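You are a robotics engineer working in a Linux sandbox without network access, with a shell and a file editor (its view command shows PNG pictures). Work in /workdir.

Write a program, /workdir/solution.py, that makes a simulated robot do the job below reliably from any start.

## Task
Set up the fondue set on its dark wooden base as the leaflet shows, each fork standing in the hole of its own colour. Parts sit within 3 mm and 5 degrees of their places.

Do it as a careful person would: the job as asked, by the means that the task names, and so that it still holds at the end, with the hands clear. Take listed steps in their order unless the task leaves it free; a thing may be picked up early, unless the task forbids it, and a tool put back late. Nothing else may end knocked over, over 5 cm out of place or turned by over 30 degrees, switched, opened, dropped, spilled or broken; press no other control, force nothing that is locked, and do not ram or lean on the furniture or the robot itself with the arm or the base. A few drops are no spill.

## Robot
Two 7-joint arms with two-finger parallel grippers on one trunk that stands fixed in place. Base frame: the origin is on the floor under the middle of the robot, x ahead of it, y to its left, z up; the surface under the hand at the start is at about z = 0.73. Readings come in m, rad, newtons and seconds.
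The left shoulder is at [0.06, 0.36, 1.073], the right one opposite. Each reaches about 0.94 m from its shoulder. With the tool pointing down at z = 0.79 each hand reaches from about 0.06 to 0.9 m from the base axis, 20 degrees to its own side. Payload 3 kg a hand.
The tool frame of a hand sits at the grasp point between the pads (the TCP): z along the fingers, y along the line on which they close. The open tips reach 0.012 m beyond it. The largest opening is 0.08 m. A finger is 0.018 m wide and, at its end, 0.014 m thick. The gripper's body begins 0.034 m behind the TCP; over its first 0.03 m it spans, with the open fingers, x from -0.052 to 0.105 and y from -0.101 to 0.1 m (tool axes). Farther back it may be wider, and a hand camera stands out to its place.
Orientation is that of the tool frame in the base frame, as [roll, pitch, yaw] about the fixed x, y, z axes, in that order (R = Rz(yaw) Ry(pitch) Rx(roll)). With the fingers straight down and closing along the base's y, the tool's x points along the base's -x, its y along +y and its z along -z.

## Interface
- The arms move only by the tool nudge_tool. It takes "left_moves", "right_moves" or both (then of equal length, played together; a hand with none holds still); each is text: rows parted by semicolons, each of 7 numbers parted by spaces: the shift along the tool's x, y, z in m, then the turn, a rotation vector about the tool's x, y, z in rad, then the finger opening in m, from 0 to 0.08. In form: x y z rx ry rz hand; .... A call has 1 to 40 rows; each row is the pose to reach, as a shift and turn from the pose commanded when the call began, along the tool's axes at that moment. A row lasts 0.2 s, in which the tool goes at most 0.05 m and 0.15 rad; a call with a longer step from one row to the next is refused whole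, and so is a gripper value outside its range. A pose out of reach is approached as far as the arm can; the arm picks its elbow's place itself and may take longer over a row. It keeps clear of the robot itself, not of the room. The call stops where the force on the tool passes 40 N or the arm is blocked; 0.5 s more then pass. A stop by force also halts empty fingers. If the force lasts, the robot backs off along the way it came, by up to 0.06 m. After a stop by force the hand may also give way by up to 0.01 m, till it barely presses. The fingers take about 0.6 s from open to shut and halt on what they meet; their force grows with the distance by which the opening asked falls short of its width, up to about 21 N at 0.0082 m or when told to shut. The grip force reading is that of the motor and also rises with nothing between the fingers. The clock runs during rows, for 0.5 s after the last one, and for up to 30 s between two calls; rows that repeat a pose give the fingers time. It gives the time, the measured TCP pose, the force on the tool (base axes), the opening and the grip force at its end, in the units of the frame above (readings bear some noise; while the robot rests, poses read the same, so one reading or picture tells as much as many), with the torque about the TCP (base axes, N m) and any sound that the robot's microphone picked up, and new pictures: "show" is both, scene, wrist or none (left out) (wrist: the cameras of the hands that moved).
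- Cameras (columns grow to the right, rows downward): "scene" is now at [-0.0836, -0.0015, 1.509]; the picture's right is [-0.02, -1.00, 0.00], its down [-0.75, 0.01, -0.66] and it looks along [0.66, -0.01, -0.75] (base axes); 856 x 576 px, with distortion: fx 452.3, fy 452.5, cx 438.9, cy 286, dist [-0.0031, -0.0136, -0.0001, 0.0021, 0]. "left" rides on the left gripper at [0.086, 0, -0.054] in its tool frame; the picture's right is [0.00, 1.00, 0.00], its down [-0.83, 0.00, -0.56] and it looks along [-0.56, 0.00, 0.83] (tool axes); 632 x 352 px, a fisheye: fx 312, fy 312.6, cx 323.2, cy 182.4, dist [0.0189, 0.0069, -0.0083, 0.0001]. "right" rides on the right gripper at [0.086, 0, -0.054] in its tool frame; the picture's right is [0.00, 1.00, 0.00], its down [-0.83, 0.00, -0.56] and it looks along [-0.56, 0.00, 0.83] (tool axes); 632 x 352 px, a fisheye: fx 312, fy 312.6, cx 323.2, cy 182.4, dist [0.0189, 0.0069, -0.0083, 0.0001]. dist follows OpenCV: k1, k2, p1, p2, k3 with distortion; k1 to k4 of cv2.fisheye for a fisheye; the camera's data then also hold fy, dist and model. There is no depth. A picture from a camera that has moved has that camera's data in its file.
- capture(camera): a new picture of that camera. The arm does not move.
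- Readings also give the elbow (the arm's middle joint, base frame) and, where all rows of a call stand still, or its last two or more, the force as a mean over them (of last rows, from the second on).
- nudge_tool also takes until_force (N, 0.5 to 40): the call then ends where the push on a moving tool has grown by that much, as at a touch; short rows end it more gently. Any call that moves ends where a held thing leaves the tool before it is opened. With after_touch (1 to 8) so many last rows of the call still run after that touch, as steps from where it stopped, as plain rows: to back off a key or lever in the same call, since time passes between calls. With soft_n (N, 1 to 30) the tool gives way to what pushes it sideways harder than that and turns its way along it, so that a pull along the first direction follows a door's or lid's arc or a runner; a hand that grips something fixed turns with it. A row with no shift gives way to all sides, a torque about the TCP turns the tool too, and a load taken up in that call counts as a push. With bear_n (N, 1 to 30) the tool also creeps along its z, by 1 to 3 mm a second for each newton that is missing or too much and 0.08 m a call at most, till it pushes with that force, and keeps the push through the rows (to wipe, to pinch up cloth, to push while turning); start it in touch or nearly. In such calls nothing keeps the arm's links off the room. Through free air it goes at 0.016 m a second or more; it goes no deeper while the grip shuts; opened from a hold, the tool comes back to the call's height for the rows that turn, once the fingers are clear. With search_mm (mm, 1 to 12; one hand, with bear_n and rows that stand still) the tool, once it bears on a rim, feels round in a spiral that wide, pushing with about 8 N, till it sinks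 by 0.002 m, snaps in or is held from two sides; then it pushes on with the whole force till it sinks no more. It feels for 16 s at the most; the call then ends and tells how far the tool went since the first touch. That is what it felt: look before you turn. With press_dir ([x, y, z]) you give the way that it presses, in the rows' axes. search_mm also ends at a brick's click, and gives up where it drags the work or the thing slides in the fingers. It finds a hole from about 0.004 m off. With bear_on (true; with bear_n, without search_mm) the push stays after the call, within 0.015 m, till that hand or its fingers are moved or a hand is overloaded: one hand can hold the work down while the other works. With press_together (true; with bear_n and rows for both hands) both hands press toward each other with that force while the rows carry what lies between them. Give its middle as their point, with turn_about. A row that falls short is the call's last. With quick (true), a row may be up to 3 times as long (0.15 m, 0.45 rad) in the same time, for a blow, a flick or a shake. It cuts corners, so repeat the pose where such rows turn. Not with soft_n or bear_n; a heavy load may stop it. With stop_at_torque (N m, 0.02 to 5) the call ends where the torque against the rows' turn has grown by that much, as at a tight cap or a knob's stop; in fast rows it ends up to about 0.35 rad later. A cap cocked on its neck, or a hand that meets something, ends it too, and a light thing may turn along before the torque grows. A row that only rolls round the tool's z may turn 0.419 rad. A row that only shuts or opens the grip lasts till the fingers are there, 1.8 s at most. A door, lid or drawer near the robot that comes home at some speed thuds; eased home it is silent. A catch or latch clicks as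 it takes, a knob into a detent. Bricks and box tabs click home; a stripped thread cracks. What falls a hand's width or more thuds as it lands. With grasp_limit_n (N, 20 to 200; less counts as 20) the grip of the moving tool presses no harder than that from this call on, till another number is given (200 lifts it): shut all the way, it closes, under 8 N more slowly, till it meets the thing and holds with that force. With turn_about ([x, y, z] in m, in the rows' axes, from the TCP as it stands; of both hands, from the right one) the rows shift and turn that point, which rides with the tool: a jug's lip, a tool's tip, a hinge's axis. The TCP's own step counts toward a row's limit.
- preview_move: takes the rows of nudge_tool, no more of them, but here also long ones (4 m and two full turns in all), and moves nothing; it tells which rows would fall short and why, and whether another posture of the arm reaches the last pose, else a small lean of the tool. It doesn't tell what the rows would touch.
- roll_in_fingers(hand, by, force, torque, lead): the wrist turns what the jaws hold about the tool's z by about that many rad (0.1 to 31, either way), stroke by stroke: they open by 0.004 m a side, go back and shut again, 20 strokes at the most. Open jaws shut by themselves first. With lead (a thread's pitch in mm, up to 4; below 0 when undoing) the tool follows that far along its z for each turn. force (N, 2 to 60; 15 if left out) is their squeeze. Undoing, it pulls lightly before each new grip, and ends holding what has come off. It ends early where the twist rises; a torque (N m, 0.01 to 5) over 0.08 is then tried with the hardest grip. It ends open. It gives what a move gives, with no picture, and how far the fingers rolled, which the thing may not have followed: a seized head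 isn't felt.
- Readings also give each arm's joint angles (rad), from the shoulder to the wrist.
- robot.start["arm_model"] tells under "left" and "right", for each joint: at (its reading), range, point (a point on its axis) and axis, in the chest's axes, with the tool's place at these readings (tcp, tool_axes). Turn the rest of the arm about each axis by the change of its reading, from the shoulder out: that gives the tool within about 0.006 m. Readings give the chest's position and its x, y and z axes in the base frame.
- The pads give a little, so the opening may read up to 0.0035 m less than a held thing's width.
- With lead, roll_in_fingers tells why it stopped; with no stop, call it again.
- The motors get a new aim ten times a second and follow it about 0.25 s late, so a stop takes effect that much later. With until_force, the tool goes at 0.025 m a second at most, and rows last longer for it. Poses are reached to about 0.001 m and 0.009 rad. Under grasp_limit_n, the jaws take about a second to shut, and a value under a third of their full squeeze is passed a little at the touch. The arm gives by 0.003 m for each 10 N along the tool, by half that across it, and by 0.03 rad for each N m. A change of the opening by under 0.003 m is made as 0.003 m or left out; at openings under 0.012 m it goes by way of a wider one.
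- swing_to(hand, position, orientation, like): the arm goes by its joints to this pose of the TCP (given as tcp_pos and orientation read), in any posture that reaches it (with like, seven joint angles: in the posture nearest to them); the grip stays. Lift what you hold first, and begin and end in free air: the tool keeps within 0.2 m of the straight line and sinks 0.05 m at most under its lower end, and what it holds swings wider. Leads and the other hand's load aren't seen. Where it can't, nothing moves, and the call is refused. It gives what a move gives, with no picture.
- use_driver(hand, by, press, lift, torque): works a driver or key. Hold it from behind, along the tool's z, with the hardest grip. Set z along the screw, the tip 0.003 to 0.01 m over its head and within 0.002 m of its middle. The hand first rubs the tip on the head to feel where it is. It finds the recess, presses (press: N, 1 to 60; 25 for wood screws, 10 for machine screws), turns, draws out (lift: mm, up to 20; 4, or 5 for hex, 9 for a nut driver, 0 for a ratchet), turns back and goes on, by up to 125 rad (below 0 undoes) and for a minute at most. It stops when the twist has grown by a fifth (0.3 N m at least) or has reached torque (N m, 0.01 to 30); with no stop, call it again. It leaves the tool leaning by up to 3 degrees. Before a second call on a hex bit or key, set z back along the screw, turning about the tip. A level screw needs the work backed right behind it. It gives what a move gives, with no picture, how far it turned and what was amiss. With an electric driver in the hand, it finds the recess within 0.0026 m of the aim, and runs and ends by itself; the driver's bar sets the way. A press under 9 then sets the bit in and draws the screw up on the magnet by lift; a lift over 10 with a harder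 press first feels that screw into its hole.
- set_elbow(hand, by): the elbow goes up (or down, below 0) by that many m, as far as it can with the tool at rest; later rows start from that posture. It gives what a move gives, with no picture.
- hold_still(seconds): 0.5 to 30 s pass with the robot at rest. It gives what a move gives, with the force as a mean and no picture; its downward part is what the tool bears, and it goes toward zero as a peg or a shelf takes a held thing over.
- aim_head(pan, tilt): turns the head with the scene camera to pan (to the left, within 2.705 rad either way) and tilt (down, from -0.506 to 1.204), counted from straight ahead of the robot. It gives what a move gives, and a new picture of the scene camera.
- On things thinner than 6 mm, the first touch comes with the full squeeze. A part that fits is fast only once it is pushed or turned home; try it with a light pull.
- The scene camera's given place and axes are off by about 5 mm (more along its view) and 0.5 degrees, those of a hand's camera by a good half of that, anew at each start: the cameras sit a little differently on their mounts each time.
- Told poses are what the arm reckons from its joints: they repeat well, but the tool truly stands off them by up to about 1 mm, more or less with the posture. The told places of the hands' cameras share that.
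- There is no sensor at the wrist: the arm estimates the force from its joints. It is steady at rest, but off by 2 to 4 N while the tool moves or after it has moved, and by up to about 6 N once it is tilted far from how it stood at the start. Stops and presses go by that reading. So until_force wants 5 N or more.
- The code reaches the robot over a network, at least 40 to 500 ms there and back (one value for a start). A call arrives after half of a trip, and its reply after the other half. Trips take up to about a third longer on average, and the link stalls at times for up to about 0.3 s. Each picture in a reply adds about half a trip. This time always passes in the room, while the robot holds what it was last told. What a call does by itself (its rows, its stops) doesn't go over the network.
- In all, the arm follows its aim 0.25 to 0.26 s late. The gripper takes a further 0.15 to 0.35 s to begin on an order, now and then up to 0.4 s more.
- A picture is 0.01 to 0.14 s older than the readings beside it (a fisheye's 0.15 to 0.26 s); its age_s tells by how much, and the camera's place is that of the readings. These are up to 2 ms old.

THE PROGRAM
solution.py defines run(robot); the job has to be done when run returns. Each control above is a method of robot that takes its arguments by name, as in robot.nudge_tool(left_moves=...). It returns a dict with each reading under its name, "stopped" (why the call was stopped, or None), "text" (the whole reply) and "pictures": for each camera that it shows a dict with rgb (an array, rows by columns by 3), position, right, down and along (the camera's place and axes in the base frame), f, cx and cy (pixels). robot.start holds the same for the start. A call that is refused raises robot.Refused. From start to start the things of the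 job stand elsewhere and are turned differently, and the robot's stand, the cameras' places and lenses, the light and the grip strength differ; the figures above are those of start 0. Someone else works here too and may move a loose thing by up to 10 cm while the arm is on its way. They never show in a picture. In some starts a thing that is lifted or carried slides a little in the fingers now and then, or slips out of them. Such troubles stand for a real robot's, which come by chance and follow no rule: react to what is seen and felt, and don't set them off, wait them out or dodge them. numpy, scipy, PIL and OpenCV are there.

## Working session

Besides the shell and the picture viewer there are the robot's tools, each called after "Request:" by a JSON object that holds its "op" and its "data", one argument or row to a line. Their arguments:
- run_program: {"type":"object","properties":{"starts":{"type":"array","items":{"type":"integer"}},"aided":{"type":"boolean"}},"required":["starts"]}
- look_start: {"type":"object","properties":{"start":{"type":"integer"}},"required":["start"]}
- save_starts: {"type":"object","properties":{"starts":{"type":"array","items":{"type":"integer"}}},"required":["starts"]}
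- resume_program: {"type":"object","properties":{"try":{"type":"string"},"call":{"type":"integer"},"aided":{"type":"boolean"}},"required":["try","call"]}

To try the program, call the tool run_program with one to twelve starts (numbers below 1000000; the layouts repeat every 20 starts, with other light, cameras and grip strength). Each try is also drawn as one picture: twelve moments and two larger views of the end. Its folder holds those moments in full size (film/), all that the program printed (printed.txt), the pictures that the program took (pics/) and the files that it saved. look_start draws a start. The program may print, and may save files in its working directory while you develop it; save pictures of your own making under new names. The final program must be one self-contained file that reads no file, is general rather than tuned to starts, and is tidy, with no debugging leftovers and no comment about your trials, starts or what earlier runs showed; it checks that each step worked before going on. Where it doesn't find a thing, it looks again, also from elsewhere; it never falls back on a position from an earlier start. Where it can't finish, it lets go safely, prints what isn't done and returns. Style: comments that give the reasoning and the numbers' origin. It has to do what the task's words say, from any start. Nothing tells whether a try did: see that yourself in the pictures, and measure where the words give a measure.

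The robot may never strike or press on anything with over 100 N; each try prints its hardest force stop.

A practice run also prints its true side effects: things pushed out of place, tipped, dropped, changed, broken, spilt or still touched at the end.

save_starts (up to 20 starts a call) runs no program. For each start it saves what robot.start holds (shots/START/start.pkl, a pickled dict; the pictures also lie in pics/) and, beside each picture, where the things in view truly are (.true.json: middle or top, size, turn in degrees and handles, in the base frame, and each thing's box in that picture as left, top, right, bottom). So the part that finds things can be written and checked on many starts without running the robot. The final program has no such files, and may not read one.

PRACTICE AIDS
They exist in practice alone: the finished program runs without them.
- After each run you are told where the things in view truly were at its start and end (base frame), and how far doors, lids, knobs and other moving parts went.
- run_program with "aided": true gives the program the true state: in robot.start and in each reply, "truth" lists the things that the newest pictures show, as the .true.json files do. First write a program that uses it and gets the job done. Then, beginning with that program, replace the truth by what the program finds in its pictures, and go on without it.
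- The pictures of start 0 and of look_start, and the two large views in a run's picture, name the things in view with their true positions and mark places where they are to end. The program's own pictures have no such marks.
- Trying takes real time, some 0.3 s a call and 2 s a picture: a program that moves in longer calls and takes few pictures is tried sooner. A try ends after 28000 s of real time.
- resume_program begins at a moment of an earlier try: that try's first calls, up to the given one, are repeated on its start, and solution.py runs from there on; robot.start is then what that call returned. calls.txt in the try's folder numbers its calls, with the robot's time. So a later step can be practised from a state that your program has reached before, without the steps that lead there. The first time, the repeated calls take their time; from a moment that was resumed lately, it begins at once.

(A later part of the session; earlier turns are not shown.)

Request:
{"op": "run_program", "data": {
  "starts": [400,401,402,403,405,406,407,409,411,412,415,419],
  "aided": true
}}

```text
start 400: the program ran to its end; ended at 612 s after 190 calls; force stops 0; side effects: none; picture: runs/036_start400/film.png
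truly, at the start (base frame, m): burner cup middle [0.447, 0.09, 0.754], turned -26.0 degrees; burner crown middle [0.525, -0.07, 0.751], turned 90.0 degrees; stand leg middle [0.515, -0.15, 0.786], turned 90.0 degrees; stand leg middle [0.515, -0.195, 0.786], turned 90.0 degrees; stand leg middle [0.515, -0.24, 0.786], turned 90.0 degrees; pot ring middle [0.695, -0.43, 0.751], turned 90.0 degrees; cheese pot middle [0.647, 0.211, 0.779], turned -169.0 degrees; splash collar middle [0.537, -0.35, 0.751], turned 90.0 degrees; fondue fork middle [0.525, 0.253, 0.836], turned 90.0 degrees; fondue fork middle [0.525, 0.127, 0.836], turned 90.0 degrees; fondue fork middle [0.525, 0.295, 0.836], turned 90.0 degrees; fondue fork middle [0.525, 0.085, 0.836], turned 90.0 degrees; fondue fork middle [0.525, 0.211, 0.836], turned 90.0 degrees; fondue fork middle [0.525, 0.169, 0.836], turned 90.0 degrees; fondue base middle [0.677, -0.1, 0.761], turned 90.0 degrees; fondue parts board middle [0.615, -0.1, 0.749], turned 90.0 degrees
truly, at the end (base frame, m): burner cup middle [0.677, -0.099, 0.767], turned -33.0 degrees; burner crown middle [0.678, -0.099, 0.79], turned 92.0 degrees; stand leg middle [0.706, -0.151, 0.794], turned 91.0 degrees; stand leg middle [0.618, -0.1, 0.794], turned 99.0 degrees; pot ring middle [0.677, -0.1, 0.833], turned -150.0 degrees; cheese pot middle [0.676, -0.1, 0.871], turned 90.0 degrees; splash collar middle [0.677, -0.1, 0.915], turned 95.0 degrees; fondue fork middle [0.727, -0.227, 0.846], turned 90.0 degrees; fondue fork middle [0.677, -0.227, 0.846], turned 90.0 degrees; fondue fork middle [0.627, -0.227, 0.846], turned -90.0 degrees; fondue fork middle [0.727, 0.027, 0.846], turned 90.0 degrees; fondue fork middle [0.677, 0.027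, 0.846], turned 90.0 degrees; fondue fork middle [0.627, 0.027, 0.846], turned 90.0 degrees; teal t-shirt middle [0.418, 0.578, 0.752], its own corners (two of the hem, then the upper outer ends) [[0.376, 0.598, 0.731], [0.411, 0.564, 0.752], [0.334, 0.645, 0.733], [0.386, 0.504, 0.731]], the middle of its top edge [0.518, 0.656, 0.734], 24% lying open; fondue leaflet middle [0.35, -0.3, 0.863], turned 90.0 degrees
 TROUBLES  misfits cu0.5 cr0.4 le0.1 le0.2 le0.1 ri0.2 po0.2 co0.2 fo0.1 fo0.3 fo0.1 fo0.3 fo0.1 fo0.2 []

start 401: the program ran to its end; ended at 691 s after 193 calls; force stops 0; side effects: none; picture: runs/036_start401/film.png
truly, at the start (base frame, m): burner cup middle [0.485, 0.174, 0.753], turned -177.0 degrees; burner crown middle [0.558, -0.161, 0.751], turned 37.0 degrees; stand leg middle [0.565, -0.25, 0.786], turned 90.0 degrees; stand leg middle [0.565, -0.295, 0.786], turned 90.0 degrees; stand leg middle [0.565, -0.34, 0.786], turned 90.0 degrees; pot ring middle [0.745, -0.53, 0.751], turned 90.0 degrees; cheese pot middle [0.785, 0.111, 0.779], turned 134.0 degrees; splash collar middle [0.587, -0.45, 0.751], turned 90.0 degrees; fondue fork middle [0.575, 0.153, 0.836], turned 90.0 degrees; fondue fork middle [0.575, 0.027, 0.836], turned 90.0 degrees; fondue fork middle [0.575, 0.195, 0.836], turned 90.0 degrees; fondue fork middle [0.575, -0.015, 0.836], turned 90.0 degrees; fondue fork middle [0.575, 0.111, 0.836], turned 90.0 degrees; fondue fork middle [0.575, 0.069, 0.836], turned 90.0 degrees; fondue parts board middle [0.665, -0.2, 0.749], turned 90.0 degrees; fondue base middle [0.727, -0.2, 0.761], turned 90.0 degrees
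truly, at the end (base frame, m): burner cup middle [0.728, -0.2, 0.767], turned 169.0 degrees; burner crown middle [0.727, -0.199, 0.79], turned 1.0 degrees; stand leg middle [0.757, -0.149, 0.794], turned 128.0 degrees; stand leg middle [0.757, -0.251, 0.794], turned 83.0 degrees; stand leg middle [0.668, -0.2, 0.794], turned 92.0 degrees; pot ring middle [0.728, -0.2, 0.833], turned -150.0 degrees; cheese pot middle [0.728, -0.199, 0.871], turned 89.0 degrees; splash collar middle [0.728, -0.2, 0.915], turned 106.0 degrees; fondue fork middle [0.777, -0.327, 0.846], turned 90.0 degrees; fondue fork middle [0.727, -0.327, 0.846], turned 90.0 degrees; fondue fork middle [0.677, -0.327, 0.846], turned 90.0 degrees; fondue fork middle [0.777, -0.073, 0.846], turned 90.0 degrees; fondue fork middle [0.727, -0.072, 0.846], turned 90.0 degrees; fondue fork middle [0.677, -0.073, 0.846], turned 90.0 degrees; fondue leaflet middle [0.4, -0.4, 0.863], turned 90.0 degrees; teal t-shirt middle [0.468, 0.478, 0.752], its own corners (two of the hem, then the upper outer ends) [[0.426, 0.498, 0.731], [0.461, 0.464, 0.752], [0.384, 0.545, 0.733], [0.436, 0.404, 0.731]], the middle of its top edge [0.567, 0.556, 0.734], 24% lying open
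 TROUBLES #66 SLIP misfits cu0.3 cr0.3 le0.2 le0.2 le0.1 ri0.1 po0.4 co0.2 fo0.5 fo0.5 fo0.7 fo0.4 fo0.2 fo0.2 []

start 402: the program ran to its end; ended at 737 s after 215 calls; force stops 0; side effects: none; picture: runs/036_start402/film.png
truly, at the start (base frame, m): burner cup middle [0.517, 0.054, 0.757], turned -14.0 degrees; burner crown middle [0.493, -0.062, 0.747], turned -62.0 degrees; stand leg middle [0.565, -0.2, 0.786], turned 90.0 degrees; stand leg middle [0.565, -0.245, 0.786], turned 90.0 degrees; stand leg middle [0.565, -0.29, 0.786], turned 90.0 degrees; pot ring middle [0.745, -0.48, 0.751], turned 90.0 degrees; cheese pot middle [0.737, 0.11, 0.779], turned 102.0 degrees; splash collar middle [0.587, -0.4, 0.751], turned 90.0 degrees; fondue fork middle [0.575, 0.203, 0.836], turned 90.0 degrees; fondue fork middle [0.575, 0.077, 0.836], turned 90.0 degrees; fondue fork middle [0.575, 0.245, 0.836], turned 90.0 degrees; fondue fork middle [0.575, 0.035, 0.836], turned 90.0 degrees; fondue fork middle [0.575, 0.161, 0.836], turned 90.0 degrees; fondue fork middle [0.575, 0.119, 0.836], turned 90.0 degrees; fondue leaflet middle [0.398, -0.364, 0.863], turned 90.0 degrees; peg middle [0.405, 0.205, 0.738], turned -175.0 degrees
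truly, at the end (base frame, m): burner cup middle [0.727, -0.15, 0.767], turned -24.0 degrees; burner crown middle [0.727, -0.149, 0.79], turned 0.0 degrees; stand leg middle [0.757, -0.099, 0.794], turned 151.0 degrees; stand leg middle [0.756, -0.202, 0.794], turned 99.0 degrees; stand leg middle [0.668, -0.15, 0.794], turned 96.0 degrees; pot ring middle [0.727, -0.15, 0.833], turned -150.0 degrees; cheese pot middle [0.726, -0.149, 0.871], turned 90.0 degrees; splash collar middle [0.727, -0.15, 0.915], turned 120.0 degrees; fondue fork middle [0.777, -0.277, 0.846], turned 90.0 degrees; fondue fork middle [0.727, -0.277, 0.846], turned 90.0 degrees; fondue fork middle [0.677, -0.277, 0.846], turned 90.0 degrees; fondue fork middle [0.777, -0.023, 0.846], turned 90.0 degrees; fondue fork middle [0.727, -0.023, 0.846], turned 90.0 degrees; fondue fork middle [0.677, -0.023, 0.846], turned 91.0 degrees; teal t-shirt middle [0.468, 0.528, 0.752], its own corners (two of the hem, then the upper outer ends) [[0.426, 0.548, 0.731], [0.461, 0.514, 0.752], [0.384, 0.595, 0.733], [0.436, 0.454, 0.731]], the middle of its top edge [0.568, 0.606, 0.734], 24% lying open; fondue leaflet middle [0.398, -0.364, 0.863], turned 90.0 degrees
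 TROUBLES  misfits cu0.2 cr0.2 le0.2 le0.2 le0.3 ri0.5 po0.3 co0.2 fo0.6 fo0.5 fo0.0 fo0.3 fo0.4 fo0.2 []

start 403: the program ran to its end; ended at 690 s after 194 calls; force stops 0; side effects: none; picture: runs/036_start403/film.png
truly, at the start (base frame, m): burner cup middle [0.463, 0.13, 0.757], turned -61.0 degrees; burner crown middle [0.551, -0.088, 0.751], turned -102.0 degrees; stand leg middle [0.515, -0.2, 0.786], turned 90.0 degrees; stand leg middle [0.515, -0.245, 0.786], turned 90.0 degrees; stand leg middle [0.515, -0.29, 0.786], turned 90.0 degrees; pot ring middle [0.695, -0.48, 0.751], turned 90.0 degrees; cheese pot middle [0.656, 0.201, 0.779], turned -174.0 degrees; splash collar middle [0.537, -0.4, 0.751], turned 90.0 degrees; fondue fork middle [0.525, 0.203, 0.836], turned 90.0 degrees; fondue fork middle [0.525, 0.077, 0.836], turned 90.0 degrees; fondue fork middle [0.525, 0.245, 0.836], turned 90.0 degrees; fondue fork middle [0.525, 0.035, 0.836], turned 90.0 degrees; fondue fork middle [0.525, 0.161, 0.836], turned 90.0 degrees; fondue fork middle [0.525, 0.119, 0.836], turned 90.0 degrees; fondue base middle [0.677, -0.15, 0.761], turned 90.0 degrees; fondue parts board middle [0.615, -0.15, 0.749], turned 90.0 degrees
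truly, at the end (base frame, m): burner cup middle [0.677, -0.149, 0.767], turned -98.0 degrees; burner crown middle [0.676, -0.149, 0.79], turned -120.0 degrees; stand leg middle [0.706, -0.098, 0.794], turned 68.0 degrees; stand leg middle [0.707, -0.201, 0.794], turned 82.0 degrees; stand leg middle [0.618, -0.15, 0.794], turned 93.0 degrees; pot ring middle [0.677, -0.149, 0.833], turned -150.0 degrees; cheese pot middle [0.677, -0.149, 0.871], turned -89.0 degrees; splash collar middle [0.678, -0.15, 0.915], turned 68.0 degrees; fondue fork middle [0.727, -0.277, 0.846], turned 90.0 degrees; fondue fork middle [0.677, -0.277, 0.846], turned 90.0 degrees; fondue fork middle [0.627, -0.276, 0.846], turned 90.0 degrees; fondue fork middle [0.727, -0.023, 0.846], turned 90.0 degrees; fondue fork middle [0.677, -0.023, 0.846], turned 90.0 degrees; fondue fork middle [0.627, -0.023, 0.846], turned 90.0 degrees; teal t-shirt middle [0.418, 0.528, 0.752], its own corners (two of the hem, then the upper outer ends) [[0.376, 0.548, 0.731], [0.411, 0.514, 0.752], [0.334, 0.595, 0.733], [0.386, 0.454, 0.731]], the middle of its top edge [0.517, 0.606, 0.734], 24% lying open; fondue leaflet middle [0.344, -0.413, 0.863], turned 90.0 degrees
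 TROUBLES  misfits cu0.4 cr0.5 le0.2 le0.1 le0.2 ri0.2 po0.5 co0.4 fo0.4 fo0.6 fo0.4 fo0.4 fo0.3 fo0.2 []

start 405: the program ran to its end; ended at 631 s after 196 calls; force stops 0; side effects: none; picture: runs/036_start405/film.png
truly, at the start (base frame, m): burner cup middle [0.461, 0.082, 0.757], turned -78.0 degrees; burner crown middle [0.528, -0.088, 0.751], turned 3.0 degrees; stand leg middle [0.515, -0.15, 0.786], turned 90.0 degrees; stand leg middle [0.515, -0.195, 0.786], turned 90.0 degrees; stand leg middle [0.515, -0.24, 0.786], turned 90.0 degrees; pot ring middle [0.695, -0.43, 0.751], turned 90.0 degrees; cheese pot middle [0.716, 0.18, 0.779], turned 14.0 degrees; splash collar middle [0.537, -0.35, 0.751], turned 90.0 degrees; fondue fork middle [0.525, 0.253, 0.836], turned 90.0 degrees; fondue fork middle [0.525, 0.127, 0.836], turned 90.0 degrees; fondue fork middle [0.525, 0.295, 0.836], turned 90.0 degrees; fondue fork middle [0.525, 0.085, 0.836], turned 90.0 degrees; fondue fork middle [0.525, 0.211, 0.836], turned 90.0 degrees; fondue fork middle [0.525, 0.169, 0.836], turned 90.0 degrees; peg middle [0.355, 0.255, 0.738], turned -175.0 degrees; peg middle [0.36, 0.2, 0.738], turned 174.0 degrees
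truly, at the end (base frame, m): burner cup middle [0.678, -0.1, 0.767], turned -100.0 degrees; burner crown middle [0.677, -0.1, 0.79], turned 0.0 degrees; stand leg middle [0.706, -0.151, 0.794], turned 91.0 degrees; stand leg middle [0.618, -0.1, 0.794], turned 99.0 degrees; pot ring middle [0.676, -0.1, 0.833], turned -150.0 degrees; cheese pot middle [0.677, -0.099, 0.871], turned -90.0 degrees; splash collar middle [0.676, -0.1, 0.915], turned 107.0 degrees; fondue fork middle [0.727, -0.227, 0.846], turned 90.0 degrees; fondue fork middle [0.677, -0.227, 0.846], turned 90.0 degrees; fondue fork middle [0.627, -0.227, 0.846], turned -90.0 degrees; fondue fork middle [0.727, 0.028, 0.846], turned 90.0 degrees; fondue fork middle [0.677, 0.027, 0.846], turned 90.0 degrees; fondue fork middle [0.627, 0.027, 0.846], turned 90.0 degrees; teal t-shirt middle [0.418, 0.578, 0.752], its own corners (two of the hem, then the upper outer ends) [[0.376, 0.598, 0.731], [0.411, 0.564, 0.752], [0.334, 0.645, 0.733], [0.386, 0.504, 0.731]], the middle of its top edge [0.517, 0.656, 0.734], 24% lying open; fondue leaflet middle [0.35, -0.3, 0.863], turned 90.0 degrees
 TROUBLES  misfits cu0.5 cr0.1 le0.2 le0.2 le0.1 ri0.2 po0.1 co0.2 fo0.3 fo0.3 fo0.3 fo0.2 fo0.2 fo0.2 []

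start 406: the program ran to its end; ended at 573 s after 181 calls; force stops 0; side effects: none; picture: runs/036_start406/film.png
truly, at the start (base frame, m): burner cup middle [0.474, 0.131, 0.757], turned -103.0 degrees; burner crown middle [0.525, -0.17, 0.751], turned 90.0 degrees; stand leg middle [0.515, -0.25, 0.786], turned 90.0 degrees; stand leg middle [0.515, -0.295, 0.786], turned 90.0 degrees; stand leg middle [0.515, -0.34, 0.786], turned 90.0 degrees; pot ring middle [0.695, -0.53, 0.751], turned 90.0 degrees; cheese pot middle [0.708, 0.087, 0.779], turned 159.0 degrees; splash collar middle [0.537, -0.45, 0.751], turned 90.0 degrees; fondue fork middle [0.525, 0.153, 0.836], turned 90.0 degrees; fondue fork middle [0.525, 0.027, 0.836], turned 90.0 degrees; fondue fork middle [0.525, 0.195, 0.836], turned 90.0 degrees; fondue fork middle [0.525, -0.015, 0.836], turned 90.0 degrees; fondue fork middle [0.525, 0.111, 0.836], turned 90.0 degrees; fondue fork middle [0.525, 0.069, 0.836], turned 90.0 degrees; fondue leaflet middle [0.35, -0.4, 0.863], turned 90.0 degrees; fondue base middle [0.677, -0.2, 0.761], turned 90.0 degrees
truly, at the end (base frame, m): burner cup middle [0.677, -0.2, 0.767], turned 92.0 degrees; burner crown middle [0.677, -0.2, 0.79], turned 90.0 degrees; stand leg middle [0.706, -0.252, 0.794], turned 92.0 degrees; stand leg middle [0.618, -0.2, 0.794], turned 96.0 degrees; pot ring middle [0.676, -0.2, 0.833], turned -150.0 degrees; cheese pot middle [0.676, -0.201, 0.871], turned 90.0 degrees; splash collar middle [0.677, -0.201, 0.915], turned 120.0 degrees; fondue fork middle [0.727, -0.327, 0.846], turned 90.0 degrees; fondue fork middle [0.677, -0.327, 0.846], turned 90.0 degrees; fondue fork middle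 [0.627, -0.327, 0.846], turned 90.0 degrees; fondue fork middle [0.726, -0.073, 0.846], turned 90.0 degrees; fondue fork middle [0.677, -0.073, 0.846], turned 90.0 degrees; fondue fork middle [0.627, -0.073, 0.846], turned 90.0 degrees; fondue leaflet middle [0.35, -0.4, 0.863], turned 90.0 degrees; teal t-shirt middle [0.418, 0.478, 0.752], its own corners (two of the hem, then the upper outer ends) [[0.376, 0.498, 0.731], [0.411, 0.464, 0.752], [0.334, 0.545, 0.733], [0.386, 0.404, 0.731]], the middle of its top edge [0.518, 0.556, 0.734], 24% lying open; folded t-shirt middle [0.39, 0.875, 0.761], turned -89.0 degrees
 TROUBLES  misfits cu0.2 cr0.1 le0.2 le0.3 le0.2 ri0.5 po0.3 co0.1 fo0.6 fo0.6 fo0.6 fo0.7 fo0.7 fo0.2 []

start 407: the program ran to its end; ended at 609 s after 191 calls; force stops 0; side effects: none; picture: runs/036_start407/film.png
truly, at the start (base frame, m): burner cup middle [0.438, -0.082, 0.753], turned 134.0 degrees; burner crown middle [0.552, -0.129, 0.751], turned -163.0 degrees; stand leg middle [0.515, -0.2, 0.786], turned 90.0 degrees; stand leg middle [0.515, -0.245, 0.786], turned 90.0 degrees; stand leg middle [0.515, -0.29, 0.786], turned 90.0 degrees; pot ring middle [0.695, -0.48, 0.751], turned 90.0 degrees; cheese pot middle [0.706, 0.232, 0.779], turned -54.0 degrees; splash collar middle [0.537, -0.4, 0.751], turned 90.0 degrees; fondue fork middle [0.525, 0.203, 0.836], turned 90.0 degrees; fondue fork middle [0.525, 0.077, 0.836], turned 90.0 degrees; fondue fork middle [0.525, 0.245, 0.836], turned 90.0 degrees; fondue fork middle [0.525, 0.035, 0.836], turned 90.0 degrees; fondue fork middle [0.525, 0.161, 0.836], turned 90.0 degrees; fondue fork middle [0.525, 0.119, 0.836], turned 90.0 degrees; fondue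 leaflet middle [0.35, -0.35, 0.863], turned 90.0 degrees; fondue base middle [0.677, -0.15, 0.761], turned 90.0 degrees
truly, at the end (base frame, m): burner cup middle [0.676, -0.15, 0.767], turned -106.0 degrees; burner crown middle [0.676, -0.15, 0.79], turned 179.0 degrees; stand leg middle [0.706, -0.201, 0.794], turned 83.0 degrees; stand leg middle [0.618, -0.15, 0.794], turned 91.0 degrees; pot ring middle [0.677, -0.149, 0.833], turned -150.0 degrees; cheese pot middle [0.677, -0.15, 0.871], turned 90.0 degrees; splash collar middle [0.677, -0.15, 0.915], turned 112.0 degrees; fondue fork middle [0.727, -0.277, 0.846], turned 90.0 degrees; fondue fork middle [0.677, -0.277, 0.846], turned 90.0 degrees; fondue fork middle [0.627, -0.277, 0.846], turned 91.0 degrees; fondue fork middle [0.727, -0.023, 0.846], turned 90.0 degrees; fondue fork middle [0.677, -0.023, 0.846], turned 90.0 degrees; fondue fork middle [0.627, -0.023, 0.846], turned 90.0 degrees; teal t-shirt middle [0.418, 0.528, 0.752], its own corners (two of the hem, then the upper outer ends) [[0.376, 0.548, 0.731], [0.411, 0.514, 0.752], [0.334, 0.595, 0.733], [0.386, 0.454, 0.731]], the middle of its top edge [0.518, 0.606, 0.734], 24% lying open; fondue leaflet middle [0.35, -0.35, 0.863], turned 90.0 degrees
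 TROUBLES  misfits cu0.3 cr0.3 le0.1 le0.1 le0.2 ri0.2 po0.3 co0.2 fo0.4 fo0.7 fo0.6 fo0.4 fo0.2 fo0.2 []

start 409: the program ran to its end; ended at 808 s after 202 calls; force stops 0; side effects: none; picture: runs/036_start409/film.png
truly, at the start (base frame, m): burner cup middle [0.483, -0.076, 0.752], turned -36.0 degrees; burner crown middle [0.575, -0.12, 0.751], turned 90.0 degrees; stand leg middle [0.565, -0.2, 0.786], turned 90.0 degrees; stand leg middle [0.565, -0.245, 0.786], turned 90.0 degrees; stand leg middle [0.565, -0.29, 0.786], turned 90.0 degrees; pot ring middle [0.745, -0.48, 0.751], turned 90.0 degrees; cheese pot middle [0.786, 0.206, 0.779], turned -134.0 degrees; splash collar middle [0.587, -0.4, 0.751], turned 90.0 degrees; fondue fork middle [0.575, 0.203, 0.836], turned 90.0 degrees; fondue fork middle [0.575, 0.077, 0.836], turned 90.0 degrees; fondue fork middle [0.575, 0.245, 0.836], turned 90.0 degrees; fondue fork middle [0.575, 0.035, 0.836], turned 90.0 degrees; fondue fork middle [0.575, 0.161, 0.836], turned 90.0 degrees; fondue fork middle [0.575, 0.119, 0.836], turned 90.0 degrees; fondue leaflet middle [0.4, -0.35, 0.863], turned 90.0 degrees; fondue parts board middle [0.665, -0.15, 0.749], turned 90.0 degrees
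truly, at the end (base frame, m): burner cup middle [0.727, -0.15, 0.767], turned 93.0 degrees; burner crown middle [0.727, -0.15, 0.79], turned 90.0 degrees; stand leg middle [0.757, -0.099, 0.794], turned 142.0 degrees; stand leg middle [0.756, -0.201, 0.794], turned 90.0 degrees; stand leg middle [0.668, -0.15, 0.794], turned 96.0 degrees; pot ring middle [0.727, -0.15, 0.833], turned -150.0 degrees; cheese pot middle [0.726, -0.151, 0.871], turned -90.0 degrees; splash collar middle [0.727, -0.151, 0.915], turned 107.0 degrees; fondue fork middle [0.777, -0.277, 0.846], turned 90.0 degrees; fondue fork middle [0.727, -0.277, 0.846], turned 90.0 degrees; fondue fork middle [0.677, -0.277, 0.846], turned 90.0 degrees; fondue fork middle [0.777, -0.023, 0.846], turned 90.0 degrees; fondue fork middle [0.727, -0.023, 0.846], turned 90.0 degrees; fondue fork middle [0.677, -0.023, 0.846], turned 89.0 degrees; teal t-shirt middle [0.468, 0.528, 0.752], its own corners (two of the hem, then the upper outer ends) [[0.426, 0.548, 0.731], [0.461, 0.514, 0.752], [0.384, 0.595, 0.733], [0.436, 0.454, 0.731]], the middle of its top edge [0.568, 0.606, 0.734], 24% lying open; fondue leaflet middle [0.4, -0.35, 0.863], turned 90.0 degrees
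 TROUBLES #90 no grip on the pot had room and reach misfits cu0.2 cr0.2 le0.2 le0.2 le0.1 ri0.4 po0.2 co0.2 fo0.2 fo0.4 fo0.3 fo0.4 fo0.1 fo0.1 []

start 411: the program ran to its end; ended at 1499 s after 419 calls; force stops 0; side effects: none; picture: runs/036_start411/film.png
truly, at the start (base frame, m): burner cup middle [0.447, -0.037, 0.754], turned -92.0 degrees; burner crown middle [0.525, -0.07, 0.751], turned 90.0 degrees; stand leg middle [0.515, -0.15, 0.786], turned 90.0 degrees; stand leg middle [0.515, -0.195, 0.786], turned 90.0 degrees; stand leg middle [0.515, -0.24, 0.786], turned 90.0 degrees; pot ring middle [0.695, -0.43, 0.751], turned 90.0 degrees; cheese pot middle [0.731, 0.224, 0.779], turned -77.0 degrees; splash collar middle [0.537, -0.35, 0.751], turned 90.0 degrees; fondue fork middle [0.525, 0.253, 0.836], turned 90.0 degrees; fondue fork middle [0.525, 0.127, 0.836], turned 90.0 degrees; fondue fork middle [0.525, 0.295, 0.836], turned 90.0 degrees; fondue fork middle [0.525, 0.085, 0.836], turned 90.0 degrees; fondue fork middle [0.525, 0.211, 0.836], turned 90.0 degrees; fondue fork middle [0.525, 0.169, 0.836], turned 90.0 degrees; fondue base middle [0.677, -0.1, 0.761], turned 90.0 degrees; fondue parts board middle [0.615, -0.1, 0.749], turned 90.0 degrees
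truly, at the end (base frame, m): burner cup middle [0.676, -0.1, 0.767], turned -82.0 degrees; burner crown middle [0.676, -0.1, 0.79], turned 89.0 degrees; stand leg middle [0.706, -0.049, 0.794], turned 105.0 degrees; stand leg middle [0.706, -0.151, 0.794], turned 83.0 degrees; stand leg middle [0.618, -0.1, 0.794], turned 98.0 degrees; pot ring middle [0.677, -0.099, 0.833], turned -150.0 degrees; cheese pot middle [0.677, -0.099, 0.871], turned 91.0 degrees; splash collar middle [0.678, -0.1, 0.915], turned 99.0 degrees; fondue fork middle [0.727, -0.227, 0.846], turned 90.0 degrees; fondue fork middle [0.677, -0.227, 0.846], turned 90.0 degrees; fondue fork middle [0.627, -0.227, 0.846], turned -90.0 degrees; fondue fork middle [0.727, 0.027, 0.846], turned 90.0 degrees; fondue fork middle [0.677, 0.027, 0.846], turned 90.0 degrees; fondue fork middle [0.627, 0.027, 0.846], turned 90.0 degrees; teal t-shirt middle [0.418, 0.578, 0.752], its own corners (two of the hem, then the upper outer ends) [[0.376, 0.598, 0.731], [0.411, 0.564, 0.752], [0.334, 0.645, 0.733], [0.386, 0.504, 0.731]], the middle of its top edge [0.518, 0.656, 0.734], 24% lying open
 TROUBLES #119 the fork has slid too far in the fingers to be c, #158 SLIP, #262 SLIP, #277 no grip on the fork had room and reach, #298 SLIP, #364 SLIP misfits cu0.3 cr0.5 le0.3 le0.3 le0.2 ri0.3 po0.2 co0.5 fo0.6 fo0.1 fo0.3 fo0.2 fo0.1 fo0.3 []

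start 412: the program ran to its end; ended at 685 s after 204 calls; force stops 0; side effects: none; picture: runs/036_start412/film.png
truly, at the start (base frame, m): burner cup middle [0.466, 0.21, 0.757], turned 140.0 degrees; burner crown middle [0.45, 0.106, 0.748], turned -153.0 degrees; stand leg middle [0.515, -0.1, 0.786], turned 90.0 degrees; stand leg middle [0.515, -0.145, 0.786], turned 90.0 degrees; stand leg middle [0.515, -0.19, 0.786], turned 90.0 degrees; pot ring middle [0.695, -0.38, 0.751], turned 90.0 degrees; cheese pot middle [0.669, 0.327, 0.779], turned -20.0 degrees; splash collar middle [0.537, -0.3, 0.751], turned 90.0 degrees; fondue fork middle [0.525, 0.303, 0.836], turned 90.0 degrees; fondue fork middle [0.525, 0.177, 0.836], turned 90.0 degrees; fondue fork middle [0.525, 0.345, 0.836], turned 90.0 degrees; fondue fork middle [0.525, 0.135, 0.836], turned 90.0 degrees; fondue fork middle [0.525, 0.261, 0.836], turned 90.0 degrees; fondue fork middle [0.525, 0.219, 0.836], turned 90.0 degrees; fondue parts board middle [0.615, -0.05, 0.749], turned 90.0 degrees; fondue base middle [0.677, -0.05, 0.761], turned 90.0 degrees
truly, at the end (base frame, m): burner cup middle [0.677, -0.049, 0.767], turned 111.0 degrees; burner crown middle [0.677, -0.049, 0.79], turned -150.0 degrees; stand leg middle [0.706, -0.101, 0.794], turned 91.0 degrees; stand leg middle [0.618, -0.05, 0.794], turned 90.0 degrees; pot ring middle [0.676, -0.05, 0.833], turned -150.0 degrees; cheese pot middle [0.675, -0.051, 0.871], turned -91.0 degrees; splash collar middle [0.676, -0.051, 0.915], turned 119.0 degrees; fondue fork middle [0.727, -0.177, 0.846], turned 90.0 degrees; fondue fork middle [0.677, -0.177, 0.846], turned 90.0 degrees; fondue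 fork middle [0.627, -0.177, 0.846], turned -90.0 degrees; fondue fork middle [0.727, 0.077, 0.846], turned 90.0 degrees; fondue fork middle [0.677, 0.077, 0.846], turned 90.0 degrees; fondue fork middle [0.627, 0.077, 0.846], turned 90.0 degrees; teal t-shirt middle [0.418, 0.628, 0.752], its own corners (two of the hem, then the upper outer ends) [[0.376, 0.648, 0.731], [0.411, 0.614, 0.752], [0.334, 0.695, 0.733], [0.386, 0.554, 0.731]], the middle of its top edge [0.518, 0.706, 0.734], 24% lying open
 TROUBLES #22 the right arm has no way there within its reach, #22 the right arm has no way there within its reach misfits cu0.2 cr0.4 le0.1 le0.2 le0.2 ri0.3 po0.5 co0.7 fo0.5 fo0.4 fo0.2 fo0.3 fo0.3 fo0.2 []

start 415: the program ran to its end; ended at 766 s after 224 calls; force stops 0; side effects: none; picture: runs/036_start415/film.png
truly, at the start (base frame, m): burner cup middle [0.481, 0.031, 0.752], turned -64.0 degrees; burner crown middle [0.594, 0.059, 0.751], turned -144.0 degrees; stand leg middle [0.565, -0.1, 0.786], turned 90.0 degrees; stand leg middle [0.565, -0.145, 0.786], turned 90.0 degrees; stand leg middle [0.565, -0.19, 0.786], turned 90.0 degrees; pot ring middle [0.745, -0.38, 0.751], turned 90.0 degrees; cheese pot middle [0.828, 0.233, 0.778], turned -165.0 degrees; splash collar middle [0.587, -0.3, 0.751], turned 90.0 degrees; fondue fork middle [0.575, 0.303, 0.836], turned 90.0 degrees; fondue fork middle [0.575, 0.177, 0.836], turned 90.0 degrees; fondue fork middle [0.575, 0.345, 0.836], turned 90.0 degrees; fondue fork middle [0.575, 0.135, 0.836], turned 90.0 degrees; fondue fork middle [0.575, 0.261, 0.836], turned 90.0 degrees; fondue fork middle [0.575, 0.219, 0.836], turned 90.0 degrees; fondue leaflet middle [0.4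, -0.25, 0.863], turned 90.0 degrees; fondue parts board middle [0.665, -0.05, 0.749], turned 90.0 degrees
truly, at the end (base frame, m): burner cup middle [0.726, -0.05, 0.767], turned -130.0 degrees; burner crown middle [0.726, -0.05, 0.79], turned -180.0 degrees; stand leg middle [0.757, 0.002, 0.794], turned -157.0 degrees; stand leg middle [0.756, -0.101, 0.794], turned 141.0 degrees; stand leg middle [0.668, -0.05, 0.794], turned 90.0 degrees; pot ring middle [0.726, -0.049, 0.833], turned -150.0 degrees; cheese pot middle [0.726, -0.05, 0.871], turned -90.0 degrees; splash collar middle [0.726, -0.05, 0.915], turned 98.0 degrees; fondue fork middle [0.777, -0.177, 0.846], turned -90.0 degrees; fondue fork middle [0.727, -0.177, 0.846], turned 90.0 degrees; fondue fork middle [0.677, -0.177, 0.846], turned -90.0 degrees; fondue fork middle [0.777, 0.077, 0.846], turned 90.0 degrees; fondue fork middle [0.727, 0.078, 0.846], turned 90.0 degrees; fondue fork middle [0.594, 0.063, 0.745], turned 0.0 degrees; fondue parts board middle [0.665, -0.05, 0.749], turned 90.0 degrees; fondue base middle [0.727, -0.05, 0.761], turned 90.0 degrees
 TROUBLES #59 the leg slipped out, #211 SLIP, #224 the left arm has no way there within its reach, #224 the left arm has no way there within its reach, #224 the left arm has no way there within its reach, #224 the left arm has no way there within its reach, #224 the left arm has no way there within its reach, #224 the left arm has no way there within its reach, #224 the left arm has no way there within its reach, #224 the left arm has no way there within its reach, #224 the left arm has no way there within its reach, #224 the left arm has no way there within its reach, #224 the left arm has no way there within its reach, #224 no hand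 camera can get a view there, #224 the left arm has no way there within its reach, #224 the left arm has no way there within its reach, #224 the left arm has no way there within its reach, #224 the left arm has no way there within its reach, #224 the left arm has no way there within its reach, #224 the left arm has no way there within its reach, #224 the fork was not found, #224 the left arm has no way there within its reach, #224 the left arm has no way there within its reach, #224 the left arm has no way there within its reach, #224 the left arm has no way there within its reach, #224 the left arm has no way there within its reach, #224 the left arm has no way there within its reach, #224 the left arm has no way there within its reach, #224 the left arm has no way there within its reach, #224 the left arm has no way there within its reach, #224 the left arm has no way there within its reach, #224 the left arm has no way there within its reach, #224 the left arm has no way there within its reach, #224 no hand camera can get a view there, #224 the left arm has no way there within its reach, #224 the left arm has no way there within its reach, #224 the left arm has no way there within its reach, #224 the left arm has no way there within its reach, #224 the left arm has no way there within its reach, #224 the left arm has no way there within its reach, #224 the fork was not found, #224 the left arm has no way there within its reach, #224 the fork did not get to its place, #224 the left arm has no way there within its reach misfits cu0.6 cr0.5 le0.2 le0.2 le0.1 ri0.2 po0.2 co0.2 fo0.4 fo0.2 fo0.1 fo0.1 fo0.3 foinf ['Not done: the fork did not get to its place. Not in place: fork.\n']

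start 419: the program ran to its end; ended at 848 s after 243 calls; force stops 0; side effects: none; picture: runs/036_start419/film.png
truly, at the start (base frame, m): burner cup middle [0.586, 0.106, 0.757], turned 97.0 degrees; burner crown middle [0.543, -0.064, 0.751], turned 143.0 degrees; stand leg middle [0.515, -0.15, 0.786], turned 90.0 degrees; stand leg middle [0.515, -0.195, 0.786], turned 90.0 degrees; stand leg middle [0.515, -0.24, 0.786], turned 90.0 degrees; pot ring middle [0.695, -0.43, 0.751], turned 90.0 degrees; cheese pot middle [0.652, 0.262, 0.779], turned -164.0 degrees; splash collar middle [0.537, -0.35, 0.751], turned 90.0 degrees; fondue fork middle [0.525, 0.253, 0.836], turned 90.0 degrees; fondue fork middle [0.525, 0.127, 0.836], turned 90.0 degrees; fondue fork middle [0.525, 0.295, 0.836], turned 90.0 degrees; fondue fork middle [0.525, 0.085, 0.836], turned 90.0 degrees; fondue fork middle [0.525, 0.211, 0.836], turned 90.0 degrees; fondue fork middle [0.525, 0.169, 0.836], turned 90.0 degrees; fondue parts board middle [0.615, -0.1, 0.749], turned 90.0 degrees; fondue base middle [0.677, -0.1, 0.761], turned 90.0 degrees
truly, at the end (base frame, m): burner cup middle [0.678, -0.1, 0.767], turned 97.0 degrees; burner crown middle [0.679, -0.099, 0.79], turned 150.0 degrees; stand leg middle [0.707, -0.151, 0.794], turned 82.0 degrees; stand leg middle [0.618, -0.1, 0.794], turned 98.0 degrees; pot ring middle [0.677, -0.101, 0.833], turned -150.0 degrees; cheese pot middle [0.678, -0.1, 0.871], turned 90.0 degrees; splash collar middle [0.678, -0.101, 0.915], turned 105.0 degrees; fondue fork middle [0.727, -0.227, 0.846], turned 90.0 degrees; fondue fork middle [0.677, -0.227, 0.846], turned 90.0 degrees; fondue fork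 middle [0.627, -0.227, 0.846], turned -90.0 degrees; fondue fork middle [0.727, 0.027, 0.846], turned 90.0 degrees; fondue fork middle [0.677, 0.027, 0.846], turned 90.0 degrees; fondue fork middle [0.627, 0.028, 0.846], turned 90.0 degrees; teal t-shirt middle [0.418, 0.578, 0.752], its own corners (two of the hem, then the upper outer ends) [[0.376, 0.598, 0.731], [0.411, 0.564, 0.752], [0.334, 0.645, 0.733], [0.386, 0.504, 0.731]], the middle of its top edge [0.517, 0.656, 0.734], 24% lying open; fondue leaflet middle [0.35, -0.3, 0.863], turned 90.0 degrees
 TROUBLES  misfits cu0.5 cr0.4 le0.1 le0.2 le0.2 ri0.3 po0.5 co0.5 fo0.2 fo0.5 fo0.3 fo0.4 fo0.2 fo0.2 []
```

```bash
cd /workdir && ls && ls runs | tail -30 && wc -l src/*.py
```

```text
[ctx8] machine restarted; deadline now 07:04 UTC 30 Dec
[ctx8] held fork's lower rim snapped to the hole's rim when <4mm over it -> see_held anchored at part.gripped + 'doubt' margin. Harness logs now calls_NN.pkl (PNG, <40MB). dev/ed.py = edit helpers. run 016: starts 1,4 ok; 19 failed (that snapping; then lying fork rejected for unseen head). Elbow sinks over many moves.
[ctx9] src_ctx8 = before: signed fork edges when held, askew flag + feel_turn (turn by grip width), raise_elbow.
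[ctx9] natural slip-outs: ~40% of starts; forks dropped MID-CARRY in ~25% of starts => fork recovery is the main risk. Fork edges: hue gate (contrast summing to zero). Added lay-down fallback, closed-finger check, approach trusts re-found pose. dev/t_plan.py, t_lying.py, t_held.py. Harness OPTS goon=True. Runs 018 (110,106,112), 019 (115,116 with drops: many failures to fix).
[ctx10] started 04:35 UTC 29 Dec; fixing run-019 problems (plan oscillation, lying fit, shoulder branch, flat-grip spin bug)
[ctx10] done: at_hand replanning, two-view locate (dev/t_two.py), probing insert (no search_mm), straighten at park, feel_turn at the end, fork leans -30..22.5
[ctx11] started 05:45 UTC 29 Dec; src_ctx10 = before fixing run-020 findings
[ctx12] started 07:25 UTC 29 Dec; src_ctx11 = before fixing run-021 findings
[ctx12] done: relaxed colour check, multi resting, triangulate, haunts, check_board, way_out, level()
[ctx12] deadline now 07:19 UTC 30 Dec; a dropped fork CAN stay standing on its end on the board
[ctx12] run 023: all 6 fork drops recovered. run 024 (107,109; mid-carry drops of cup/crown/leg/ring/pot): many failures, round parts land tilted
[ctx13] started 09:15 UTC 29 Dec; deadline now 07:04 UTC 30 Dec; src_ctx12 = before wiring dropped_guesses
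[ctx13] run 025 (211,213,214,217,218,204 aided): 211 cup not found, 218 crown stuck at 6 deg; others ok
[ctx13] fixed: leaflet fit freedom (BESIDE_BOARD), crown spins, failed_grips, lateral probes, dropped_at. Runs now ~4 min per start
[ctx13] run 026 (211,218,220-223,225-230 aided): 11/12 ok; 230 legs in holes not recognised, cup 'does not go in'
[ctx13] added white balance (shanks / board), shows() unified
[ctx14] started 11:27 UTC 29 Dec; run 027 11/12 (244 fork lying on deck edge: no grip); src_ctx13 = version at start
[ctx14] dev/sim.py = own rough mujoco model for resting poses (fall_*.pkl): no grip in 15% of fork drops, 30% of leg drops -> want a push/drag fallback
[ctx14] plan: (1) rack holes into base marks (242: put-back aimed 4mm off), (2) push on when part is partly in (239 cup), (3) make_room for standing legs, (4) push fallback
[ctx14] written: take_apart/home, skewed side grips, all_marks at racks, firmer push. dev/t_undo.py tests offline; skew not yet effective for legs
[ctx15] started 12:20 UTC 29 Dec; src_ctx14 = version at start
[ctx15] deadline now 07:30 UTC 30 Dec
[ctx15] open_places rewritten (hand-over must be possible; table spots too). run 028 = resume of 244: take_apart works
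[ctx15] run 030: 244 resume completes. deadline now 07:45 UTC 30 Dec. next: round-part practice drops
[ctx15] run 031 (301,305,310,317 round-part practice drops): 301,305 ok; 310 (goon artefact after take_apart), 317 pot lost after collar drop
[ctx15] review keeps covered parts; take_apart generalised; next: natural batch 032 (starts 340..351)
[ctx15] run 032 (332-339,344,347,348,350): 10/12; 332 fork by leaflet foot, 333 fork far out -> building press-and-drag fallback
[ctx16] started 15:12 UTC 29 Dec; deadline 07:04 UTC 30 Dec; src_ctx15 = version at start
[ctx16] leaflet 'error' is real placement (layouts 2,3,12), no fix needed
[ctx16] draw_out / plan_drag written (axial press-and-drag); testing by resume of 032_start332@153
[ctx16] drag works roughly (edge contact slips/rolls), 332 recovered 3/3 (runs 033-035). next: tidy, unaided baseline 1000..1011 with final build
__pycache__
dev
pics
runs
shots
solution.py
src
src_ctx10
src_ctx11
src_ctx12
src_ctx13
src_ctx14
src_ctx15
src_ctx5
src_ctx6
src_ctx8
src_ctx9
start0
tools_truth.py
031_start305
031_start310
031_start317
032_start332
032_start333
032_start334
032_start335
032_start336
032_start337
032_start338
032_start339
032_start344
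032_start347
032_start348
032_start350
033_start332
034_start332
035_start332
036_start400
036_start401
036_start402
036_start403
036_start405
036_start406
036_start407
036_start409
036_start411
036_start412
036_start415
036_start419
   482 src/10_core.py
   307 src/20_space.py
   439 src/30_kit.py
   399 src/40_table.py
   289 src/50_moves.py
   638 src/60_job.py
  2554 total
```

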